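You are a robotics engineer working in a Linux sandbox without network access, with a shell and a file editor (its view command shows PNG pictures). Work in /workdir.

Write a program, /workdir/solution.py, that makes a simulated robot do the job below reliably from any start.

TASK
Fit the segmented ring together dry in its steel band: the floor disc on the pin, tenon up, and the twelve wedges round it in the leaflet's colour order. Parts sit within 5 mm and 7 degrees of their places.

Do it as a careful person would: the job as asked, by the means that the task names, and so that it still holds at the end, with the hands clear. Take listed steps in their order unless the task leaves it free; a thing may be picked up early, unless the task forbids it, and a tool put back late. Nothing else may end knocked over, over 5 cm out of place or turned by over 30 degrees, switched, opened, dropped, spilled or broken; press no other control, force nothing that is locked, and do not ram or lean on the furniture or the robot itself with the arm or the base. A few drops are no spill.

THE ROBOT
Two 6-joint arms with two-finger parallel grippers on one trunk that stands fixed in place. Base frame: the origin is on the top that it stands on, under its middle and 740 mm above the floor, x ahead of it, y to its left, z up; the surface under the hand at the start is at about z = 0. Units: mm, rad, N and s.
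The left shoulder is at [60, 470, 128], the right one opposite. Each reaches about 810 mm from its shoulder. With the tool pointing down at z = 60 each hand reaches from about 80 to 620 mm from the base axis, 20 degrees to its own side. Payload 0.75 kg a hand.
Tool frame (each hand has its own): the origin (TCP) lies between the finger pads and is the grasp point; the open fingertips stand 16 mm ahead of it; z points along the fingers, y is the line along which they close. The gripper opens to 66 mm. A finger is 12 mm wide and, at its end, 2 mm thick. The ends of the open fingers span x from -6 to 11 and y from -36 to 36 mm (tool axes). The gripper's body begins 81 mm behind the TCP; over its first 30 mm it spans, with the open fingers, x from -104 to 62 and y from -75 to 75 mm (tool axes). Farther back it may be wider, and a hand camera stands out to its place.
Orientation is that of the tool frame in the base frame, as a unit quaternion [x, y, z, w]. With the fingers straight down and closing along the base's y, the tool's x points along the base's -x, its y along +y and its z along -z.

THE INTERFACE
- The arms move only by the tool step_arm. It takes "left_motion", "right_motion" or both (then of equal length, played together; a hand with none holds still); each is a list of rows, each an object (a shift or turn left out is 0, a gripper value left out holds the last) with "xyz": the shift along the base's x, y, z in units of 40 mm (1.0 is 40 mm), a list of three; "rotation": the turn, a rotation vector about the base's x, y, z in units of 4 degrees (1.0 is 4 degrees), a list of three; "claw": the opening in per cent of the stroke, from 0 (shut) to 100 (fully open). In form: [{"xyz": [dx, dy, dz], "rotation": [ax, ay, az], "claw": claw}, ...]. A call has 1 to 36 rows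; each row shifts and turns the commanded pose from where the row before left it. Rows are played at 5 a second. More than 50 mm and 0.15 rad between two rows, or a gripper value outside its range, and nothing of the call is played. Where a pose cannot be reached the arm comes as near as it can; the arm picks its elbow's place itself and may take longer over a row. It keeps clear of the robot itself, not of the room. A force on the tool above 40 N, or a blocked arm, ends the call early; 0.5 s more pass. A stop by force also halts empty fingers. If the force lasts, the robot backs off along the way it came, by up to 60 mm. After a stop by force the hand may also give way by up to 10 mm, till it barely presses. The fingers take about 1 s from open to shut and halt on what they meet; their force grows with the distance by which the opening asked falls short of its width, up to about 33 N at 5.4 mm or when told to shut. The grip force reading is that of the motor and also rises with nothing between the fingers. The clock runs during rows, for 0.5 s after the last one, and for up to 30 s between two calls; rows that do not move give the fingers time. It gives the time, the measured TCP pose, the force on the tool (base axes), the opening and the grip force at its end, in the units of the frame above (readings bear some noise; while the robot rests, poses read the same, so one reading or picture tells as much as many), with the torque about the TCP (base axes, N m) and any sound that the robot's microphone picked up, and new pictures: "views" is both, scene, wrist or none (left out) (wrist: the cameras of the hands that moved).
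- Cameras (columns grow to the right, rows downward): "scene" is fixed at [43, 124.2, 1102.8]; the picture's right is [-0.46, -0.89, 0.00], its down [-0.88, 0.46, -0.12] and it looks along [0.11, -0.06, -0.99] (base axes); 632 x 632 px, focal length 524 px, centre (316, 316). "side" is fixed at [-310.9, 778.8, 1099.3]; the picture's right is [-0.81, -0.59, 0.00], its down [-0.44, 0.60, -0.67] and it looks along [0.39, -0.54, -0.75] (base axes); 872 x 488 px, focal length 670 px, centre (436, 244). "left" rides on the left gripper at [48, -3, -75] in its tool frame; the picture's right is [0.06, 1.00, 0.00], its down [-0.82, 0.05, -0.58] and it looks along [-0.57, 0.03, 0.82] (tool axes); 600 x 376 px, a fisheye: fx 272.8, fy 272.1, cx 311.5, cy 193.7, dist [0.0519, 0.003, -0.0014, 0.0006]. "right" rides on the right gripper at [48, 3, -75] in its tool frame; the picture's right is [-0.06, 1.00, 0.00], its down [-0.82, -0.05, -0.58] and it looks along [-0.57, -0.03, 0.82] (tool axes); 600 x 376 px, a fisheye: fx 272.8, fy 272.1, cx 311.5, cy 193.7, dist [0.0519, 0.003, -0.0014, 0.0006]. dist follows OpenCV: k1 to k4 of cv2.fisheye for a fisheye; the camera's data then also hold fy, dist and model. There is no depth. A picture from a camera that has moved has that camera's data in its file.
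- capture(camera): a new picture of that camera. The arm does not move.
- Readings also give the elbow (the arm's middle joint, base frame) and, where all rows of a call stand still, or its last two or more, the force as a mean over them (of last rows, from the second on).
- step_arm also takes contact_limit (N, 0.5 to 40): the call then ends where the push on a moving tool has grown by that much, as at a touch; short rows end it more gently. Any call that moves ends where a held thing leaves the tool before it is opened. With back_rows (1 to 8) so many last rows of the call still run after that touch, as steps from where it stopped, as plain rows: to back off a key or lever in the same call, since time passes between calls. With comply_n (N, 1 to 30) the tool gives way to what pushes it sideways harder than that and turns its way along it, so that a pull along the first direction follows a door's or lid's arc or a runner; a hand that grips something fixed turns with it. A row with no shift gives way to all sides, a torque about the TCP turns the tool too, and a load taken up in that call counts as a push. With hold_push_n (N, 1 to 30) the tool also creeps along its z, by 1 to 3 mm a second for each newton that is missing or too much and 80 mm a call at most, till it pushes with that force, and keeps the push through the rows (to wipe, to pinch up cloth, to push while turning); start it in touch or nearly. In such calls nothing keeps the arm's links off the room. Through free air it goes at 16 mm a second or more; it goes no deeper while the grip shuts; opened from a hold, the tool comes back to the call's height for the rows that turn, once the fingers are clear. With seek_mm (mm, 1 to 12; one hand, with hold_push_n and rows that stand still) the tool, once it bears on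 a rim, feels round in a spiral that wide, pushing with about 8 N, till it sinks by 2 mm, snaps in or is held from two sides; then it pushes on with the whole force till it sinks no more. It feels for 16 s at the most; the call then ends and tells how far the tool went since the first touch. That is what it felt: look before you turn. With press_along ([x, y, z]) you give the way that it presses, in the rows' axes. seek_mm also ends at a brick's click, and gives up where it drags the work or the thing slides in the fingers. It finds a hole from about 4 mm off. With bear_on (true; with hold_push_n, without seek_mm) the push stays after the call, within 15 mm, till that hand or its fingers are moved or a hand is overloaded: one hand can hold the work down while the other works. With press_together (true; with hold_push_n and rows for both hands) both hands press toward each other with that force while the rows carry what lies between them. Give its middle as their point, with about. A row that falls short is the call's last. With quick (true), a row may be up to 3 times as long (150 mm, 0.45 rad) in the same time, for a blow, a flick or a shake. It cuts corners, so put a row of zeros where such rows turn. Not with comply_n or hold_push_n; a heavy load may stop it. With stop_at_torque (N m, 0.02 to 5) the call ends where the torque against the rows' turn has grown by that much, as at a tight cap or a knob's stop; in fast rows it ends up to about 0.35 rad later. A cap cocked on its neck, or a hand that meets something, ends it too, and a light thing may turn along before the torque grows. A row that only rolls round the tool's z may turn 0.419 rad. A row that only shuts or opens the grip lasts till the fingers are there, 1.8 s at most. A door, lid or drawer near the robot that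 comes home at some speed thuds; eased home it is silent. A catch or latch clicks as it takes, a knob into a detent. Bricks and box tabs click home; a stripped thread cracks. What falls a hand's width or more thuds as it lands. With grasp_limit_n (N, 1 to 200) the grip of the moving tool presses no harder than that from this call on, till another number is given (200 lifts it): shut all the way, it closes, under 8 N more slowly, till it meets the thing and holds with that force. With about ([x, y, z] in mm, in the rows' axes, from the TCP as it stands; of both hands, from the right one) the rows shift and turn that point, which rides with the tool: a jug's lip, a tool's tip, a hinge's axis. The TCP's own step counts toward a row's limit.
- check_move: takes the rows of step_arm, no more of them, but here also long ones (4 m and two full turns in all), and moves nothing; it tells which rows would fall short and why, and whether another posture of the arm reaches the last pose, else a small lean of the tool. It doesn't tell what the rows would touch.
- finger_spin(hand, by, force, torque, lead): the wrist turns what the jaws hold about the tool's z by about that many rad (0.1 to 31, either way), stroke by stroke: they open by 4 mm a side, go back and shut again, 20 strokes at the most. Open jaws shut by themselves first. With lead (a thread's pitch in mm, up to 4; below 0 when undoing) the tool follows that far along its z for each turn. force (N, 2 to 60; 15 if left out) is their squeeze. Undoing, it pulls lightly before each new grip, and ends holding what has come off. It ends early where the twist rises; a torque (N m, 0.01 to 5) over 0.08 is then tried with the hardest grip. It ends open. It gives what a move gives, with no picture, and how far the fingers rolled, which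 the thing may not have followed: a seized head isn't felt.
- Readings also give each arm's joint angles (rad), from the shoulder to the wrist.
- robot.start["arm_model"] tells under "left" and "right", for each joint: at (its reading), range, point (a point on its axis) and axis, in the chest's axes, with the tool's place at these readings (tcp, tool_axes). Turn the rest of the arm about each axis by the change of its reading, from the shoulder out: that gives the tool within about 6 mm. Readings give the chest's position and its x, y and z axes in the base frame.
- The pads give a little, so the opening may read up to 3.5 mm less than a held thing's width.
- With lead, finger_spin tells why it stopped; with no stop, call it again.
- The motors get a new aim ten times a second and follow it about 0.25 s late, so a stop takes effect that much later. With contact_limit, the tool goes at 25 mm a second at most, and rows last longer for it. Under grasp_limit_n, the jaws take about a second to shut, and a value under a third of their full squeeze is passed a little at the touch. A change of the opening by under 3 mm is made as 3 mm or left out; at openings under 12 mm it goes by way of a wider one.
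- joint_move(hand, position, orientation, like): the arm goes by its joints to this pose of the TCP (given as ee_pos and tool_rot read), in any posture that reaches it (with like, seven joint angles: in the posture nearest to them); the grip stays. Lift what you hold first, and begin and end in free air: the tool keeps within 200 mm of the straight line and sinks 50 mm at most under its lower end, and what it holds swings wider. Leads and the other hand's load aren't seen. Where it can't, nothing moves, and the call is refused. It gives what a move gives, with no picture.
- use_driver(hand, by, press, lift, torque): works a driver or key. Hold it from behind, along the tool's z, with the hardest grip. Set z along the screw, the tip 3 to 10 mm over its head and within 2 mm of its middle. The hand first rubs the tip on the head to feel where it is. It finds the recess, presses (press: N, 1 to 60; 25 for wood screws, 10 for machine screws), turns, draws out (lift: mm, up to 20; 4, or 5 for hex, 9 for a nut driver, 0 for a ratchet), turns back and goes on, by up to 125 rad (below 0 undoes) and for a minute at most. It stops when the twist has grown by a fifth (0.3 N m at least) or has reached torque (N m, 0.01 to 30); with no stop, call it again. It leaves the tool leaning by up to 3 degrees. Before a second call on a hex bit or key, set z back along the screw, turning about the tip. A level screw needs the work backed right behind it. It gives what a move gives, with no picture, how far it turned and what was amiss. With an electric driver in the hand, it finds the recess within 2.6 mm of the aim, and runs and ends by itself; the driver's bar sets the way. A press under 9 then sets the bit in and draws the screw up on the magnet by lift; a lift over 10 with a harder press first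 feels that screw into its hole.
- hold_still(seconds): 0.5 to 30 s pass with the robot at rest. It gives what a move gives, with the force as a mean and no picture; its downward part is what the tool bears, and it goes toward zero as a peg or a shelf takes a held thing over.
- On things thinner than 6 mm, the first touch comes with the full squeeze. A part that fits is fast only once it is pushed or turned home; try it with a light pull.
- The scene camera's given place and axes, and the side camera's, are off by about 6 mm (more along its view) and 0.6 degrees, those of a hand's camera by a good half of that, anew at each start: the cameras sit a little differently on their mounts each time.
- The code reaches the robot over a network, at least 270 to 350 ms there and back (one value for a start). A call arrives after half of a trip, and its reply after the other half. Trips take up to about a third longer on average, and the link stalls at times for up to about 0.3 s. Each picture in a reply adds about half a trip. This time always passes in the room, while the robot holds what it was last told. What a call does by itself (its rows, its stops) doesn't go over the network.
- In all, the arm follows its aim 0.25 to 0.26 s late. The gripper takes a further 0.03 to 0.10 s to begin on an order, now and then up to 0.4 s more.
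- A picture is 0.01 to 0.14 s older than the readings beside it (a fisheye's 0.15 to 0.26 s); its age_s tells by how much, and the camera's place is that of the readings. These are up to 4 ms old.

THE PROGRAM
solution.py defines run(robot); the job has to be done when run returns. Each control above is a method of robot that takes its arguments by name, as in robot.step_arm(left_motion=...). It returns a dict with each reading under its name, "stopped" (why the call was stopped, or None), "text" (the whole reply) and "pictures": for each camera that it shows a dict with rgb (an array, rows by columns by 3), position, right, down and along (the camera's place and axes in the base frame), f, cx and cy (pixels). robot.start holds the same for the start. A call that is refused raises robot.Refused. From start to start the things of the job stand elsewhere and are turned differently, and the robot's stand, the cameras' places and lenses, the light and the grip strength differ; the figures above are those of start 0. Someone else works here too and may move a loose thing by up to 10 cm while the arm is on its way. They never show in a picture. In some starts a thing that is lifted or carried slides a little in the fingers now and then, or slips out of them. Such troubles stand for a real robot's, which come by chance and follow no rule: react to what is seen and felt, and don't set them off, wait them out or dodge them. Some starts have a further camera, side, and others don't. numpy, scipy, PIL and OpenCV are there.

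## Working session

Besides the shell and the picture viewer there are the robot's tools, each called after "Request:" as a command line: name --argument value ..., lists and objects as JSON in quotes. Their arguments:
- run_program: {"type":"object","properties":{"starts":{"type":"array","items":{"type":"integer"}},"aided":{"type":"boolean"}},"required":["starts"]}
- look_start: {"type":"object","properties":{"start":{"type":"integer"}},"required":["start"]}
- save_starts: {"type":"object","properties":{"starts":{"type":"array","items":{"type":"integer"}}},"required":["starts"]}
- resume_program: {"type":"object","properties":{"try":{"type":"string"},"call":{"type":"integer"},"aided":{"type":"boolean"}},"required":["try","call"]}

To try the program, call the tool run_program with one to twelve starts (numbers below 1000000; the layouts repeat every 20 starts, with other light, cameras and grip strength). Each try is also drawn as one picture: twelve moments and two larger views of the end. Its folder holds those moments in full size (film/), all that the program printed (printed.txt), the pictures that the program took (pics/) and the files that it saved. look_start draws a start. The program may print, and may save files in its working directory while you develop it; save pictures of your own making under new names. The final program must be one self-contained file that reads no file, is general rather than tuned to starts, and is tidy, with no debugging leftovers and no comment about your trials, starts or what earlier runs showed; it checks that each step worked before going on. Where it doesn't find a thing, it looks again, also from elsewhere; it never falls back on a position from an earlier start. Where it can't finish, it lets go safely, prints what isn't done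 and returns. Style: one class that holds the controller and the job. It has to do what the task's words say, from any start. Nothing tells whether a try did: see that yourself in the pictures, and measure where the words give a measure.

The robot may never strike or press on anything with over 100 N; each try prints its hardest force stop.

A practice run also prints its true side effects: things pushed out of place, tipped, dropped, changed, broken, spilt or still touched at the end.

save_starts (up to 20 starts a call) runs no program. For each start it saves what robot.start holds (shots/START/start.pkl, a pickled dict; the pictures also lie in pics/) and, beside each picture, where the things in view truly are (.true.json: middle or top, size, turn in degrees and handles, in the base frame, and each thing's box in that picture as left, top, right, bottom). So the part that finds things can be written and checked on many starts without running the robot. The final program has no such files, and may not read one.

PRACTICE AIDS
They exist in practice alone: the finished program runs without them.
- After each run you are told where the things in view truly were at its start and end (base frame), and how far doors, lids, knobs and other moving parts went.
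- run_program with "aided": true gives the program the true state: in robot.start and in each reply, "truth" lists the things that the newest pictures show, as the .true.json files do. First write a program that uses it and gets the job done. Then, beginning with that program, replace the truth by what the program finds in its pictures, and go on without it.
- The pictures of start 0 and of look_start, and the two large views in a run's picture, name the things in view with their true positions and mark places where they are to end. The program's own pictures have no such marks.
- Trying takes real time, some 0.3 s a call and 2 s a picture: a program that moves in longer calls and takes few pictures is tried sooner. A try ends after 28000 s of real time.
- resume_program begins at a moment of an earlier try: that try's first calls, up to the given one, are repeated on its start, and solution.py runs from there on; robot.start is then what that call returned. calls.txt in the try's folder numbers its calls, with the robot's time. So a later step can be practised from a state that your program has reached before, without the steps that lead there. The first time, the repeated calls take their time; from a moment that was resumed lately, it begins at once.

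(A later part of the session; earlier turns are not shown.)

```bash
cd /workdir && cat src/a_geo.py
```

```text
"""Fit the segmented ring together in its steel band.

The fixed cameras find the jig and the loose parts. Each hand then measures its
own errors against the jig, and every grasp and every placing is steered by
fitting the parts' known edges to the picture of that hand's camera.
Units are mm and rad; a pose is a 4 x 4 matrix.
"""
from collections import Counter
from contextlib import suppress
from itertools import islice, product
from types import SimpleNamespace as Record

import cv2
import numpy as np
from numpy.linalg import inv, norm
from scipy.optimize import linear_sum_assignment
from scipy.spatial.transform import Rotation

DEG = np.pi / 180
X, Y, Z = np.eye(3)

# The jig. Its frame lies on the table under the pin, with x toward the band's clamp.
PLATE_RADIUS, FLOOR = 117.9, 17.8
BAND_RADIUS, BAND_TOP = 101.8, 26.0
SCREW_CIRCLE, SCREW_RADIUS, SCREW_ANGLES = 110.5, 4.3, np.array([60, 180, 300]) * DEG
# The parts. Their frames lie at their middles; a wedge's x points to its long face.
DISC_RADIUS, DISC_THICKNESS, TENON_RADIUS = 66.0, 8.0, 22.0
LENGTH, WIDTH, HEIGHT = 51.4, 29.8, 24.0
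RING_RADIUS = 82.0
# The leaflet's order, from the clamp on, anticlockwise as seen from above.
ORDER = ("maple", "walnut", "maple", "padauk") * 3
PITCH = 2 * np.pi / len(ORDER)

# The table's mat, and colours as log(red / green) and log(blue / green) less those of the mat.
MAT = np.float32([115, 138, 109])
TINTS = {"table": (0.0, 0.0), "maple": (0.31, -0.08), "padauk": (1.08, -0.19),
         "walnut": (0.51, -0.09), "plate": (0.01, 0.32), "grey": (0.18, 0.17)}
WOODS = ("maple", "walnut", "padauk")

# The hand, in its tool frame: the fingers' ends, and a finger's outline beside its pad.
TIP_X, TIP_Z = 3.5, 16.0
FINGER_OUTLINE = np.array([[13.0, 13.4, -9], [8.7, 0.1, 16], [-1.7, 0.0, 16], [-10.6, 2.45, -9]])
FULL_OPENING = 66.0
# The gripper as balls (x, y, z, radius): motor, wrist, camera, rear stalk, rail and fingers.
BODY = np.array([[0.0, 0, -125, 45], [0, 0, -200, 55], [52, 0, -85, 20], [-55, 0, -130, 30],
                 [-95, 0, -125, 38], *product((-14, 14), (-61, 61), [-95], [15]),
                 *product([0], (-42, 42), [-60], [20]), *product([0], (-27, 27), [-15], [12])])
JOINTS = [0, 1, 3, 4, 5, 6]
# What is expected of an arm's lag (see aim_for) before it has moved, and how surely.
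LAG = np.r_[0, 0, -7, np.zeros(9), 0.022, 0.007, 0.0018, 0.013]
LAG_DOUBT = np.diag(np.r_[2, 2, 3, 0.015, 0.015, 0.004, np.full(6, 0.002), 0.005, 0.003, 0.0005,
                          0.003] ** 2)
DOWN, OVERTURNED = np.diag([-1.0, 1, -1, 1]), np.diag([1.0, -1, -1, 1])
# Other work lies on the table from so far to either side of the jig on.
NEIGHBOURS = 430.0
# The leaflet leans back; the wall is so far behind its foot at the most.
LEAFLET_LEAN, LEAFLET_DEPTH = 26 * DEG, 210.0
# The scene camera's pole on the base's origin and an arm's pedestal, as drums (radius, top).
POLE = [(54, 55), (37, 110), (22, 1100)]
PEDESTAL = [(120, 97), (40, 218)]
# Fingertips and carried parts travel so far above everything else.
HEADROOM = 18.0
TILTS = np.array([0, 8, -8, 16, -16, 24, -24, 32, -32]) * DEG


# ---------------------------------------------------------------- poses

def turn(vector):
    return cv2.Rodrigues(np.asarray(vector, float))[0]


def turn_vector(matrix):
    return Rotation.from_matrix(matrix).as_rotvec()


def pose(place=(0, 0, 0), axes=np.eye(3)):
    result = np.eye(4)
    result[:3, :3], result[:3, 3] = axes, place
    return result


def level_pose(x, y, z, yaw=0.0):
    return pose((x, y, z), turn(Z * yaw))


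def round_jig(angle, radius, height):
    return level_pose(radius * np.cos(angle), radius * np.sin(angle), height, angle)


def twist(vector):
    return pose(vector[:3], turn(vector[3:]))


def untwist(matrix):
    return np.r_[matrix[:3, 3], turn_vector(matrix[:3, :3])]


def apply(matrix, points):
    return points @ matrix[:3, :3].T + matrix[:3, 3]


def raised(matrix, height):
    return pose(Z * height) @ matrix


def unit(vector):
    return vector / np.maximum(norm(vector, axis=-1, keepdims=True), 1e-9)


def wrap(angle):
    return (angle + np.pi) % (2 * np.pi) - np.pi


def yaw_of(matrix):
    return np.arctan2(matrix[1, 0] - matrix[0, 1], matrix[0, 0] + matrix[1, 1])


def lean_of(matrix):
    return np.arccos(min(1.0, abs(matrix[2, 2])))


def angle_about(axis, first, second):
    first, second = first - axis * (axis @ first), second - axis * (axis @ second)
    return np.arctan2(axis @ np.cross(first, second), first @ second)


def jacobian(function, at, steps):
    base = function(at)
    return np.array([(function(at + step) - base) / step.sum() for step in np.diag(steps)]).T


def spread(*deviations):
    """Covariance of a pose from deviations along x, y, z (mm) and about them (degrees)."""
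    return np.diag(np.array(deviations) * [1, 1, 1, DEG, DEG, DEG]) ** 2


def carried(covariance, matrix):
    """A pose's covariance, taken from a frame to the frame in which `matrix` is its pose."""
    axes, carry = matrix[:3, :3], np.zeros((6, 6))
    carry[:3, :3] = carry[3:, 3:] = axes
    carry[:3, 3:] = np.cross(matrix[:3, 3], axes.T).T
    return carry @ covariance @ carry.T


def gap_between(first, second):
    """The distance and the angle between two poses."""
    change = untwist(inv(first) @ second)
    return norm(change[:3]), norm(change[3:])


# ---------------------------------------------------------------- arm geometry

def read_chain(start, hand):
    model = start["arm_model"][hand]
    chest = pose(start["chest position"],
                 Rotation.from_matrix(np.array(start["chest axes"]).T).as_matrix())
    tool = chest @ pose(model["tcp"],
                        Rotation.from_matrix(np.array(model["tool_axes"]).T).as_matrix())
    points = apply(chest, np.array(model["point"])[JOINTS])
    return Record(at=np.array(model["at"])[JOINTS], limits=np.array(model["range"])[JOINTS],
                  points=points, axes=unit(np.array(model["axis"])[JOINTS] @ chest[:3, :3].T),
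                  tool=tool, wrist=apply(inv(tool), points[4]))


def forward(chain, angles):
    result = np.eye(4)
    for point, axis, change in zip(chain.points, chain.axes, angles - chain.at):
        rotation = turn(axis * change)
        result = result @ pose(point - rotation @ point, rotation)
    return result @ chain.tool


def solve_joints(chain, tool):
    """Joint angles (elbow up) for a tool pose, and the mm of reach that are left over."""
    axes = chain.axes
    shoulder, elbow, wrist = chain.points[[1, 2, 4]]
    upper, lower = elbow - shoulder, wrist - elbow
    goal = apply(tool, chain.wrist) - shoulder
    swing = angle_about(axes[0], np.cross(axes[1], Z), goal)
    goal = turn(-swing * axes[0]) @ goal
    cosine = (goal @ goal - upper @ upper - lower @ lower) / (2 * norm(upper) * norm(lower))
    bend = np.arccos(np.clip(cosine, -1, 0.999)) - angle_about(axes[2], upper, lower)
    lift = angle_about(axes[1], upper + turn(bend * axes[2]) @ lower, goal)
    forearm = turn(swing * axes[0]) @ turn(lift * axes[1]) @ turn(bend * axes[2])
    rest = forearm.T @ tool[:3, :3] @ chain.tool[:3, :3].T
    pointing = rest @ axes[5]
    nodded = angle_about(axes[4], axes[3], axes[5])
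    nod = np.copysign(np.arccos(np.clip(axes[3] @ pointing, -1, 1)), nodded) - nodded
    roll = angle_about(axes[3], turn(nod * axes[4]) @ axes[5], pointing)
    rest = (turn(roll * axes[3]) @ turn(nod * axes[4])).T @ rest
    spin = angle_about(axes[5], axes[4], rest @ axes[4])
    angles = chain.at + [swing, lift, bend, roll, nod, spin]
    angles[5] = wrap(angles[5])
    return angles, norm(upper) + norm(lower) - norm(goal)


def inverse(chain, tool):
    """As solve_joints, with the rounding of the arm's model taken out."""
    angles, spare = solve_joints(chain, tool)
    if spare > 1:
        angles = solve_joints(chain, tool @ inv(forward(chain, angles)) @ tool)[0]
    return angles, spare


def aim_for(chain, angles, side, lag):
    """The command at which the soft joints come to rest at these angles, each from that side.

    `lag` holds the offsets of the command (0 to 5) and of the joints (6 to 11), their sag
    under the arm's weight (12, 13) and their dead bands (14, 15).
    """
    reach = norm(apply(forward(chain, angles), chain.wrist)[:2] - chain.points[1, :2]) / 500
    sag = np.array([0, lag[12] * reach, lag[13], 0, 0, 0])
    band = lag[14] * np.array([1.0, 0, 3, 1, 1, 1]) + lag[15] * (0.2 + 0.8 * reach) * np.eye(6)[1]
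    tool = forward(chain, angles + lag[6:12] + side * band - sag)
    return pose(lag[:3]) @ tool @ pose(axes=turn(lag[3:6]))


def rows_between(first, second):
    """The rows of step_arm that lead from one commanded pose to another."""
    shift, rotation = second[:3, 3] - first[:3, 3], turn_vector(second[:3, :3] @ first[:3, :3].T)
    count = int(max(norm(shift) / 49, norm(rotation) / 0.147)) + 1
    return [{"xyz": (shift / 40 / count).tolist(),
             "rotation": (rotation / (4 * DEG) / count).tolist()} for _ in range(count)]


# ---------------------------------------------------------------- shapes

SHORT = LENGTH / 2 - WIDTH * np.tan(PITCH / 2)
OUTLINE = np.array([[WIDTH / 2, -LENGTH / 2], [WIDTH / 2, LENGTH / 2],
                    [-WIDTH / 2, SHORT], [-WIDTH / 2, -SHORT]])
CORNERS = np.array([[x, y, z] for z in (-HEIGHT / 2, HEIGHT / 2) for x, y in OUTLINE])
FACES = [(0, 1, 5, 4), (1, 2, 6, 5), (2, 3, 7, 6), (3, 0, 4, 7), (3, 2, 1, 0), (4, 5, 6, 7)]
NORMALS = unit(np.array([np.cross(CORNERS[b] - CORNERS[a], CORNERS[c] - CORNERS[b])
                         for a, b, c, _ in FACES]))
OFFSETS = np.array([normal @ CORNERS[face[0]] for normal, face in zip(NORMALS, FACES)])
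WEDGE_EDGES = [(sorted(set(FACES[i]) & set(FACES[j])), i, j) for i in range(6) for j in range(i)
               if len(set(FACES[i]) & set(FACES[j])) == 2]
# The ways a wedge can lie: flat, on its long face, on its short face, on an end.
RESTS = [turn(axis * angle_about(axis, NORMALS[face], -Z))
         for face, axis in ((4, Y), (0, Y), (2, Y), (1, unit(np.cross(NORMALS[1], Z))))]
DISC_TOP = DISC_THICKNESS - HEIGHT / 2


def directions(count):
    angles = np.arange(count) * 2 * np.pi / count
    return np.stack([np.cos(angles), np.sin(angles), 0 * angles], 1)


def hull(kind):
    """The corners of a part's convex hull."""
    if kind != "disc":
        return CORNERS
    circles = ((DISC_RADIUS, -HEIGHT / 2), (DISC_RADIUS, DISC_TOP), (TENON_RADIUS, HEIGHT / 2))
    return np.vstack([directions(32) * radius + Z * height for radius, height in circles])


def resting(kind, axes, ground):
    """The pose, over the origin, in which a part that is turned so touches the ground."""
    return pose(Z * (ground - (hull(kind) @ axes[2]).min()), axes)


def postures(kind, grounds):
    """The ways in which a part may come to lie: on any face, level or propped up."""
    rests, lean = (RESTS[:1], 12 * DEG) if kind == "disc" else (RESTS, 24 * DEG)
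    for rest, tip, ground in product(rests, [0 * Z, *directions(8) * lean], grounds):
        yield resting(kind, turn(tip) @ rest, ground)


def drum(radius, bottom, top):
    return np.vstack([directions(24), -Z, Z]), np.r_[np.full(24, radius), -bottom, top]


def solids(kind, placed):
    """The convex pieces of a part, each as the normals and offsets of its faces."""
    pieces = [(NORMALS, OFFSETS)]
    if kind == "disc":
        pieces = [drum(DISC_RADIUS, -HEIGHT / 2, DISC_TOP), drum(TENON_RADIUS, 0, HEIGHT / 2)]
    elif kind == "jig":
        pieces = [drum(PLATE_RADIUS, 0, FLOOR)]
    return [(normals @ placed[:3, :3].T, offsets + normals @ placed[:3, :3].T @ placed[:3, 3])
            for normals, offsets in pieces]


def clearance(points, pieces):
    """How far each point is, at least, from the nearest of the convex pieces."""
    return np.min([(points @ normals.T - offsets).max(1) for normals, offsets in pieces], 0)


def hidden(eye, points, pieces, margin=0.0):
    """Which points lie behind one of the convex pieces, as seen from the eye."""
    result = np.zeros(len(points), bool)
    for normals, offsets in pieces:
        rate = (points - eye) @ normals.T
        share = (offsets + margin - normals @ eye) / np.where(np.abs(rate) < 1e-9, 1e-9, rate)
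        enter = np.where(rate < 0, share, 0).max(1)
        result |= (enter < np.where(rate >= 0, share, 9).min(1)) & (enter < 0.98)
    return result


# An edge is a set of points with their tangents, the way out of the shape at each,
# and its look: (kind, colour), with the kinds outline, crease, ridge and finger.

def line_edge(first, second, outward, look, count):
    shares = np.linspace(0.1, 0.9, count)[:, None]
    return Record(points=first + shares * (second - first), look=look,
                  tangents=np.tile(unit(second - first), (count, 1)),
                  outward=np.tile(outward, (count, 1)))


def arc_edge(radius, height, look, count, keep=slice(None)):
    outward = directions(count)[keep]
    return Record(points=outward * radius + Z * height, tangents=np.cross(Z, outward),
                  outward=outward, look=look)


def moved_edge(edge, matrix, keep=slice(None)):
    return Record(points=apply(matrix, edge.points[keep]), look=edge.look,
                  tangents=edge.tangents[keep] @ matrix[:3, :3].T,
                  outward=edge.outward[keep] @ matrix[:3, :3].T)


def wedge_edges(colour, eye, up=Z, top_only=False):
    """A wedge's outline as seen from the eye, and the creases round its bright top."""
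    facing = (NORMALS @ eye - OFFSETS) / norm(eye)
    top = np.argmax(NORMALS @ up)
    edges = []
    for (a, b), first, second in WEDGE_EDGES:
        least, most = sorted(facing[[first, second]])
        if most <= 0 or (top not in (first, second) and (top_only or least > 0)):
            continue
        if least <= 0:
            look, outward = ("outline", colour), NORMALS[first] + NORMALS[second]
        elif least > 0.12:
            look, outward = ("crease", colour), NORMALS[first] + NORMALS[second] - NORMALS[top]
        else:
            continue
        count = int(norm(CORNERS[a] - CORNERS[b]) / 2.5)
        edges.append(line_edge(CORNERS[a], CORNERS[b], unit(outward), look, count))
    return edges


def disc_edges(eye, top_only=False):
    rim = directions(120) @ eye - DISC_RADIUS
    tenon = directions(48) @ eye - TENON_RADIUS
    edges = [arc_edge(DISC_RADIUS, DISC_TOP, ("outline", "walnut"), 120, rim < 0),
             arc_edge(DISC_RADIUS, DISC_TOP, ("crease", "walnut"), 120, rim > 25),
             arc_edge(TENON_RADIUS, HEIGHT / 2, ("crease", "walnut"), 48, tenon > 8)]
    if not top_only:
        edges.append(arc_edge(DISC_RADIUS, -HEIGHT / 2, ("outline", "walnut"), 120, rim > 5))
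    return edges


def part_edges(kind, eye, up=Z, top_only=False):
    return disc_edges(eye, top_only) if kind == "disc" else wedge_edges(kind, eye, up, top_only)


def jig_edges():
    flanks = np.abs(directions(24)[:, 1]) > 0.8
    screw = arc_edge(SCREW_RADIUS, FLOOR, ("outline", "grey"), 24, flanks)
    return [arc_edge(BAND_RADIUS, BAND_TOP, ("ridge", None), 240),
            arc_edge(PLATE_RADIUS, FLOOR, ("outline", "plate"), 240),
            *(moved_edge(screw, round_jig(angle, SCREW_CIRCLE, 0)) for angle in SCREW_ANGLES)]


def finger_edges(opening):
    edges = []
    for side in (1, -1):
        corners = (FINGER_OUTLINE + Y * opening / 2) * [1, side, 1]
        for first, second, outward in zip(corners, corners[1:], (X, -side * Y, -side * Y)):
            edges.append(line_edge(first, second, outward, ("finger", None), 12))
    return edges


def finger_points(opening):
    """Points on the lowest 20 mm of the two fingers, in the tool's frame."""
    return np.array([[TIP_X + x * (5.5 + 0.3 * up), side * (opening / 2 + back * (2 + 0.5 * up)),
                      TIP_Z - up]
                     for side, x, back, up in product((1, -1), (1, -1), (0, 1), (0, 6, 12, 20))])


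def gap_to_post(tool, foot, drums):
    """The least gap from the gripper's body to a stack of drums that stands on that spot."""
    balls = apply(tool, BODY[:, :3])
    outside = np.c_[norm(balls[:, :2] - foot, axis=1), balls[:, 2]] - np.array(drums)[:, None]
    return (norm(np.maximum(outside, 0), axis=2) - BODY[:, 3]).min()


def grasp_pose(flip, tilt):
    """The tool in a part's frame: it closes along x and leans by `tilt` about that line."""
    return (level_pose(0, 0, HEIGHT / 2 - 6, flip * np.pi / 2) @ DOWN @ pose(axes=turn(Y * tilt))
            @ pose((1 - TIP_X, 0, 5 - TIP_Z)))


def laying_pose(grip):
    """The tool's lean, about its closing line, that brings the held part nearest to level."""
    top = grip[:3, 2] * -np.sign(grip[2, 2])
    tilt = angle_about(Y, top, -Z) * np.hypot(top[0], top[2])
    return DOWN @ pose(axes=turn(Y * np.clip(tilt, TILTS.min(), TILTS.max())))
```

```bash
cd /workdir && cat src/b_vis.py
```

```text
# ---------------------------------------------------------------- pictures

def camera_pose(picture):
    axes = np.array([picture["right"], picture["down"], picture["along"]]).T
    return pose(picture["position"], Rotation.from_matrix(axes).as_matrix())


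def grown(mask, radius):
    return cv2.dilate(mask, cv2.getStructuringElement(cv2.MORPH_ELLIPSE, (2 * radius + 1,) * 2))


def mat_colour(rgb):
    """The colour of the table's mat, which under any light is the greenest thing in sight."""
    lit = rgb[::3, ::3][rgb[::3, ::3, 1] > 30]
    green = np.log(lit + 8) @ [-1, 2, -1]
    return np.median(lit[green > np.percentile(green, 92) - 0.1], 0)


def make_view(picture, balls=()):
    """A picture with its colours evened out by the mat's, and the robot masked out."""
    raw = picture["rgb"].astype(np.float32)
    rgb = raw * (MAT / mat_colour(cv2.GaussianBlur(raw, (0, 0), 0.8)))
    logs = np.log((cv2.GaussianBlur(rgb, (0, 0), 0.8) + 8) / (MAT + 8))
    tint = np.dstack([logs[..., 0] - logs[..., 1], logs[..., 2] - logs[..., 1], logs[..., 1]])
    glare = (np.clip((raw[..., 0] - 215) / 20, 0, 1) * np.clip((0.13 - tint[..., 1]) / 0.05, 0, 1)
             * (tint[..., 0] < TINTS["maple"][0]))[..., None]
    tint[..., :2] += glare * (np.float32(TINTS["maple"]) - tint[..., :2])
    view = Record(rgb=rgb, tint=tint, pose=camera_pose(picture),
                  focal=np.array([picture["f"], picture.get("fy", picture["f"])]),
                  centre=np.array([picture["cx"], picture["cy"]]),
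                  fisheye=picture["dist"] if picture.get("model") == "fisheye" else None)
    dark = ((np.abs(tint[..., 0] - 0.19) < 0.13) & (np.abs(tint[..., 1] - 0.15) < 0.13)
            & (tint[..., 2] < -0.6)).astype(np.uint8)
    dark = cv2.morphologyEx(dark, cv2.MORPH_OPEN, np.ones((5, 5), np.uint8))
    for ball in balls:
        middle = apply(inv(view.pose), ball[:3])
        if middle[2] > 2 * ball[3]:
            cv2.circle(dark, project(view, middle).astype(int).tolist(),
                       int(ball[3] * view.focal[0] / middle[2]), 1, -1)
    view.dark = dark.astype(np.float32)
    view.free = 1 - grown(view.dark, 3)
    return view


def fisheye_gain(view, angle):
    k1, k2, k3, k4 = view.fisheye
    square = angle * angle
    return 1 + square * (k1 + square * (k2 + square * (k3 + square * k4)))


def project(view, points):
    """Pixels of points that are given in the camera's frame."""
    if view.fisheye is None:
        return points[..., :2] / np.maximum(points[..., 2:], 1e-3) * view.focal + view.centre
    angle = np.arctan2(norm(points[..., :2], axis=-1, keepdims=True), points[..., 2:])
    return unit(points[..., :2]) * angle * fisheye_gain(view, angle) * view.focal + view.centre


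def drop_to(view, pixels, height):
    """Where the rays through these pixels meet the level plane at that height."""
    plane = (pixels - view.centre) / view.focal
    radius = norm(plane, axis=-1, keepdims=True)
    angle = np.arctan(radius)
    if view.fisheye is not None:
        for _ in range(8):
            angle = radius / fisheye_gain(view, angle)
    rays = np.concatenate([unit(plane) * np.sin(angle), np.cos(angle)], -1) @ view.pose[:3, :3].T
    eye = view.pose[:3, 3]
    return eye + rays * (height - eye[2]) / np.minimum(rays[..., 2:], -1e-3)


def sample(image, pixels):
    pixels = np.clip(pixels, -9, 9999).astype(np.float32)
    return cv2.remap(image, pixels[..., 0], pixels[..., 1], cv2.INTER_LINEAR)


def likeness(tint):
    """For each known colour, how likely it is at each pixel."""
    distances = np.array([(tint[..., 0] - a) ** 2 + (tint[..., 1] - b) ** 2
                          for a, b in TINTS.values()])
    odds = np.exp((distances.min(0) - distances) / 0.02)
    return dict(zip(TINTS, odds / odds.sum(0)))


def plan_view(view, middle, half, step, height):
    """The colours on a level square, indexed by x then y, and which of it is in sight."""
    offsets = np.arange(-half, half + step / 2, step)
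    x, y = np.meshgrid(middle[0] + offsets, middle[1] + offsets, indexing="ij")
    points = np.dstack([x, y, np.full_like(x, height)])
    pixels = project(view, apply(inv(view.pose), points))
    tint = sample(view.tint, pixels)
    seen = sample(1 - view.dark, pixels) > 0.9
    return Record(points=points, tint=tint, seen=seen, like=likeness(tint))


# ---------------------------------------------------------------- fitting edges

def search_across(view, pixels, normals, reach, look):
    """How far along each normal the picture shows an edge of that look, and how clearly.

    Also how much a miss should count: an outline against its own colour may well not show.
    """
    kind, colour = look
    steps = np.arange(-reach - 4, reach + 4.01, 0.5)
    path = pixels[:, None] + steps[None, :, None] * normals[:, None]
    side = np.stack([-normals[:, 1], normals[:, 0]], 1)[:, None]
    rgb = sum(sample(view.rgb, path + shift * side) for shift in (-1, 0, 1)) / 3

    def at(values, shift):
        return values[:, 8 + shift:values.shape[1] - 8 + shift]

    free = sample(view.free, path) > 0.99
    usable = at(free, -3) & at(free, 0) & at(free, 3)
    rise = at(rgb, 2) + at(rgb, 1) - at(rgb, -1) - at(rgb, -2)
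    brightness = at(rgb, 0).mean(2) + 30
    expected = np.ones(len(pixels))
    if kind == "finger":
        dark = sample(view.dark, path)
        strength, usable = rise.mean(2), at(dark, -7) * (1 - at(dark, 5))
        score = np.clip(strength / 60, 0, 1)
    else:
        like = likeness(sample(view.tint, path))
        if kind == "ridge":
            white = rgb.min(2)
            strength = sum(at(white, shift) for shift in range(-2, 3)) / 5
            score = (at(white, 0) - np.maximum(at(white, 7), at(white, -7))) / 40
            score *= at(like["grey"] + like["plate"], 0)
        elif kind == "crease":
            strength = -rise.mean(2)
            score = 4 * strength / brightness * at(like[colour], -5) * at(like[colour], 4)
        else:
            strength = norm(rise, axis=2)
            contrast = strength / brightness
            inner, outer = at(like[colour], -6), at(like[colour], 6)
            score = (np.minimum(2.5 * contrast, 1 + 0.1 * contrast) * (inner - outer)
                     + np.clip(contrast - 0.25, 0, 0.4) * inner * outer)
            expected -= 0.7 * like[colour].min(1)
    peak = (strength >= np.roll(strength, 1, 1)) & (strength > np.roll(strength, -1, 1))
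    peak[:, [0, -1]] = False
    steps = steps[8:-8]
    score = np.clip(score, 0, 1.5) * peak * usable * np.exp(-0.5 * (steps / reach) ** 2)
    best, rows = np.clip(score.argmax(1), 1, len(steps) - 2), np.arange(len(pixels))
    before, top, after = (strength[rows, best + shift] for shift in (-1, 0, 1))
    fine = np.clip((before - after) / np.minimum(before - 2 * top + after, -1e-6), -2, 2)
    clarity = np.minimum(score[rows, best], 1)
    return steps[best] + fine / 4, clarity * (clarity > 0.2), expected


def match_edges(view, in_camera, edges, reach):
    """Rows of a model point, its pixel as found, the edge's normal there and two weights."""
    rows = [np.zeros((0, 9))]
    size = np.array(view.rgb.shape[1::-1])
    for look in sorted({edge.look for edge in edges}, key=str):
        points, tangents, outward = (
            np.vstack([getattr(edge, name) for edge in edges if edge.look == look])
            for name in ("points", "tangents", "outward"))
        pixels = project(view, apply(in_camera, points))
        along = project(view, apply(in_camera, points + tangents / 2)) - pixels
        out = project(view, apply(in_camera, points + outward / 2)) - pixels
        normals = unit(along[:, ::-1] * [1, -1])
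        normals *= np.where((out * normals).sum(1) < 0, -1, 1)[:, None]
        keep = ((pixels > 3) & (pixels < size - 4)).all(1)
        if look[0] != "finger" and keep.any():
            keep &= sample(view.free, pixels[None])[0] > 0.99
        if keep.any():
            pixels, normals = pixels[keep], normals[keep]
            shifts, *weights = search_across(view, pixels, normals, reach, look)
            rows.append(np.column_stack(
                [points[keep], pixels + shifts[:, None] * normals, normals, *weights]))
    return np.vstack(rows)


def in_sight(edges, placed, eye, others):
    """The stretches of the edges that the other solids leave in sight.

    A crease whose lower face is hidden shows as an outline.
    """
    for edge in edges:
        points, (kind, colour) = apply(placed, edge.points), edge.look
        shows = ~hidden(eye, points, others, 0.7)
        if kind == "crease":
            covered = hidden(eye, points - 7 * Z, others, 0.7)
            outline = Record(**{**vars(edge), "look": ("outline", colour)})
            yield moved_edge(outline, np.eye(4), shows & covered)
            shows &= ~covered
        yield moved_edge(edge, np.eye(4), shows)


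def fit_edges(view, guess, edges_for, covariance, reaches, others=()):
    """Refine a thing's pose till its edges lie on those of the picture.

    edges_for(eye) gives the edges in the thing's frame; `others` are solids that may hide
    them. The result tells how many points agree, and which share of those in sight that is.
    """
    to_camera, prior = inv(view.pose) @ guess, inv(covariance)
    change, eye = np.zeros(6), view.pose[:3, 3]
    for reach in reaches:
        placed = guess @ twist(change)
        edges = list(in_sight(edges_for(apply(inv(placed), eye)), placed, eye, others))
        rows = match_edges(view, to_camera @ twist(change), edges, reach)

        def misses(trial):
            pixels = project(view, apply(to_camera @ twist(trial), rows[:, :3]))
            return ((pixels - rows[:, 3:5]) * rows[:, 5:7]).sum(1)

        for narrowing in (2, 3, 4, 5):
            miss, slopes = misses(change), jacobian(misses, change, [1e-2] * 3 + [1e-4] * 3)
            scale = max(reach / narrowing, 0.7)
            weights = rows[:, 7] / (1 + (miss / scale) ** 2) ** 2 / (1.5 * scale) ** 2
            information = slopes.T @ (slopes * weights[:, None]) + prior
            change -= np.linalg.solve(information, slopes.T @ (weights * miss) + prior @ change)
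    agree = (np.abs(misses(change)) < 1.2) & (rows[:, 7] > 0)
    expected = max(np.maximum(agree, rows[:, 8]).sum(), 1)
    return Record(pose=guess @ twist(change), change=change, covariance=inv(information),
                  count=agree.sum(), share=agree.sum() / expected)


# ---------------------------------------------------------------- finding things

def find_plate(view):
    """The middle of the jig's blue plate, or None."""
    plan = plan_view(view, (330, 0), 440, 4, FLOOR)
    blue = np.where(plan.seen, plan.like["plate"], 0.5).astype(np.float32)
    radii = np.hypot(*np.mgrid[-140:141:4, -140:141:4])
    inside, round_it = radii < PLATE_RADIUS - 4, (radii > PLATE_RADIUS + 4) & (radii < 140)
    kernel = inside / inside.sum() - round_it / round_it.sum()
    scores = cv2.filter2D(blue, -1, kernel.astype(np.float32))
    best = np.unravel_index(scores.argmax(), scores.shape)
    return plan.points[best][:2] if scores[best] > 0.4 else None


def fit_plate(view, middle, others=()):
    """Where a fixed camera's picture has the foot of the plate that stands about there."""
    guess = level_pose(*middle, 0)
    doubt = carried(spread(8, 8, 12, 0.6, 0.6, 0.6), inv(guess) @ view.pose)
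    fit = fit_edges(view, guess, lambda eye: jig_edges()[:2], doubt, (12, 8, 5, 3, 2), others)
    return fit.pose[:3, 3]


def find_clamp(view, middle):
    """The direction of the band's clamp from the plate's middle, by it and the three screws."""
    count = 720
    points = directions(count) * SCREW_CIRCLE + [middle[0], middle[1], FLOOR]
    red = sample(view.rgb, project(view, apply(inv(view.pose), points))[None])[0, :, 0]
    shine = np.clip(red - np.median(red), 0, None)
    shine = sum(np.roll(shine, shift) for shift in range(-3, 4))
    screws = [np.roll(shine, -round(angle * count / (2 * np.pi))) for angle in SCREW_ANGLES]
    options = (np.sort(screws, 0)[:2].sum(0).argmax() + np.arange(3) * count // 3) % count
    angles = wrap(options * 2 * np.pi / count)
    return angles[np.argmax(shine[options] + 0.3 * shine[options].max() * np.cos(angles))]


def find_backdrop(view, middle):
    """For each y, the x at which the leaflet or the wall rises from the table; None if unseen."""
    plan = plan_view(view, (middle[0] + PLATE_RADIUS + 700, 0), 700, 5, 0)
    pale = (plan.like["grey"] > 0.5) & (plan.tint[..., 2] > -0.5) & plan.seen
    pale = cv2.morphologyEx(pale.astype(np.uint8), cv2.MORPH_CLOSE, np.ones((5, 5), np.uint8))
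    pale = cv2.morphologyEx(pale, cv2.MORPH_OPEN, np.ones((3, 15), np.uint8))
    front, across = plan.points[pale.argmax(0), 0, 0], plan.points[0, :, 1]
    found = pale.any(0) & (np.abs(across) < 600)
    if found.sum() < 40:
        return None
    nearest, farthest = np.percentile(front[found], [10, 85])
    wall = min(farthest, nearest + LEAFLET_DEPTH)
    return Record(across=across, front=np.where(found, np.minimum(front, wall), wall), wall=wall)


def cover(tint, colour):
    """How much of each pixel a wood covers, where its edge blurs into the mat or the plate."""
    share = tint[..., 0] / (0.9 * TINTS[colour][0])
    not_blue = np.clip(2 - tint[..., 1] / 0.08, 0, 1)
    return np.clip(np.minimum(share, 3.9 - 2 * share), 0, 1) * not_blue


def shadow(eye, points, middle, step, size):
    """The patch that a convex set of points hides on the level plane through `middle`."""
    flat = eye + (points - eye) * (middle[2] - eye[2]) / (points[:, 2:] - eye[2])
    cells = ((flat - middle)[:, [1, 0]] / step + size / 2) * 4 - 0.5
    patch = np.zeros((4 * size, 4 * size), np.float32)
    cv2.fillConvexPoly(patch, cv2.convexHull(np.round(cells).astype(np.int32)), 1)
    return cv2.resize(patch, (size, size), interpolation=cv2.INTER_AREA)


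def match_shape(view, kind, middle, posture, slack):
    """The best pose of a part near `middle` by its patch of colour, with a score up to 1."""
    disc = kind == "disc"
    step, half = (2.5, 95) if disc else (1.25, 45)
    middle = np.array([middle[0], middle[1], posture[2, 3]])
    plan = plan_view(view, middle, half + step * np.ceil(slack / step), step, middle[2])
    wood = np.where(plan.seen, cover(plan.tint, "walnut" if disc else kind), 0.45)
    size, points = int(round(2 * half / step)) + 1, hull(kind)
    best = Record(score=-1.0)
    for yaw in [0] if disc else np.arange(0, 360, 8) * DEG:
        placed = level_pose(middle[0], middle[1], 0, yaw) @ posture
        inside = shadow(view.pose[:3, 3], apply(placed, points), middle, step, size)
        round_it = grown(inside, 5) - inside
        kernel = inside / inside.sum() - round_it / round_it.sum()
        scores = cv2.matchTemplate(wood.astype(np.float32), kernel, cv2.TM_CCORR)
        row, column = np.unravel_index(scores.argmax(), scores.shape)
        if scores[row, column] > best.score:
            window = np.s_[row:row + size, column:column + size]
            placed[:2, 3] += plan.points[window][size // 2, size // 2, :2] - middle[:2]
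            best = Record(score=scores[row, column], pose=placed, window=window, inside=inside,
                          round_it=round_it)
    seen = plan.seen[best.window]
    bare = (plan.like["table"] + plan.like["plate"])[best.window]
    best.seen = np.average(seen, weights=best.inside)
    best.bare = np.average(bare, weights=best.round_it * seen + 1e-9)
    return best


def colour_blobs(view, colour, height, known):
    """The middles and areas, on a level plane, of the picture's patches of one wood.

    `known` lists (kind, pose) of parts whose patches are to be left out.
    """
    mask = ((likeness(view.tint)[colour] > 0.5) & (view.dark == 0)).astype(np.uint8)
    for kind, placed in known:
        corners = apply(inv(view.pose) @ placed, hull(kind) + 4 * unit(hull(kind)))
        if kind.replace("disc", "walnut") == colour and corners[:, 2].min() > 0:
            cv2.fillConvexPoly(mask, cv2.convexHull(project(view, corners).astype(np.int32)), 0)
    mask = cv2.morphologyEx(mask, cv2.MORPH_OPEN, np.ones((4, 4), np.uint8))
    for contour in cv2.findContours(mask, cv2.RETR_LIST, cv2.CHAIN_APPROX_NONE)[0]:
        outline = drop_to(view, contour[:, 0].astype(float), height)[:, :2]
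        moments = cv2.moments(outline.astype(np.float32))
        if moments["m00"] > 250:
            yield np.array([moments["m10"], moments["m01"]]) / moments["m00"], moments["m00"]
```

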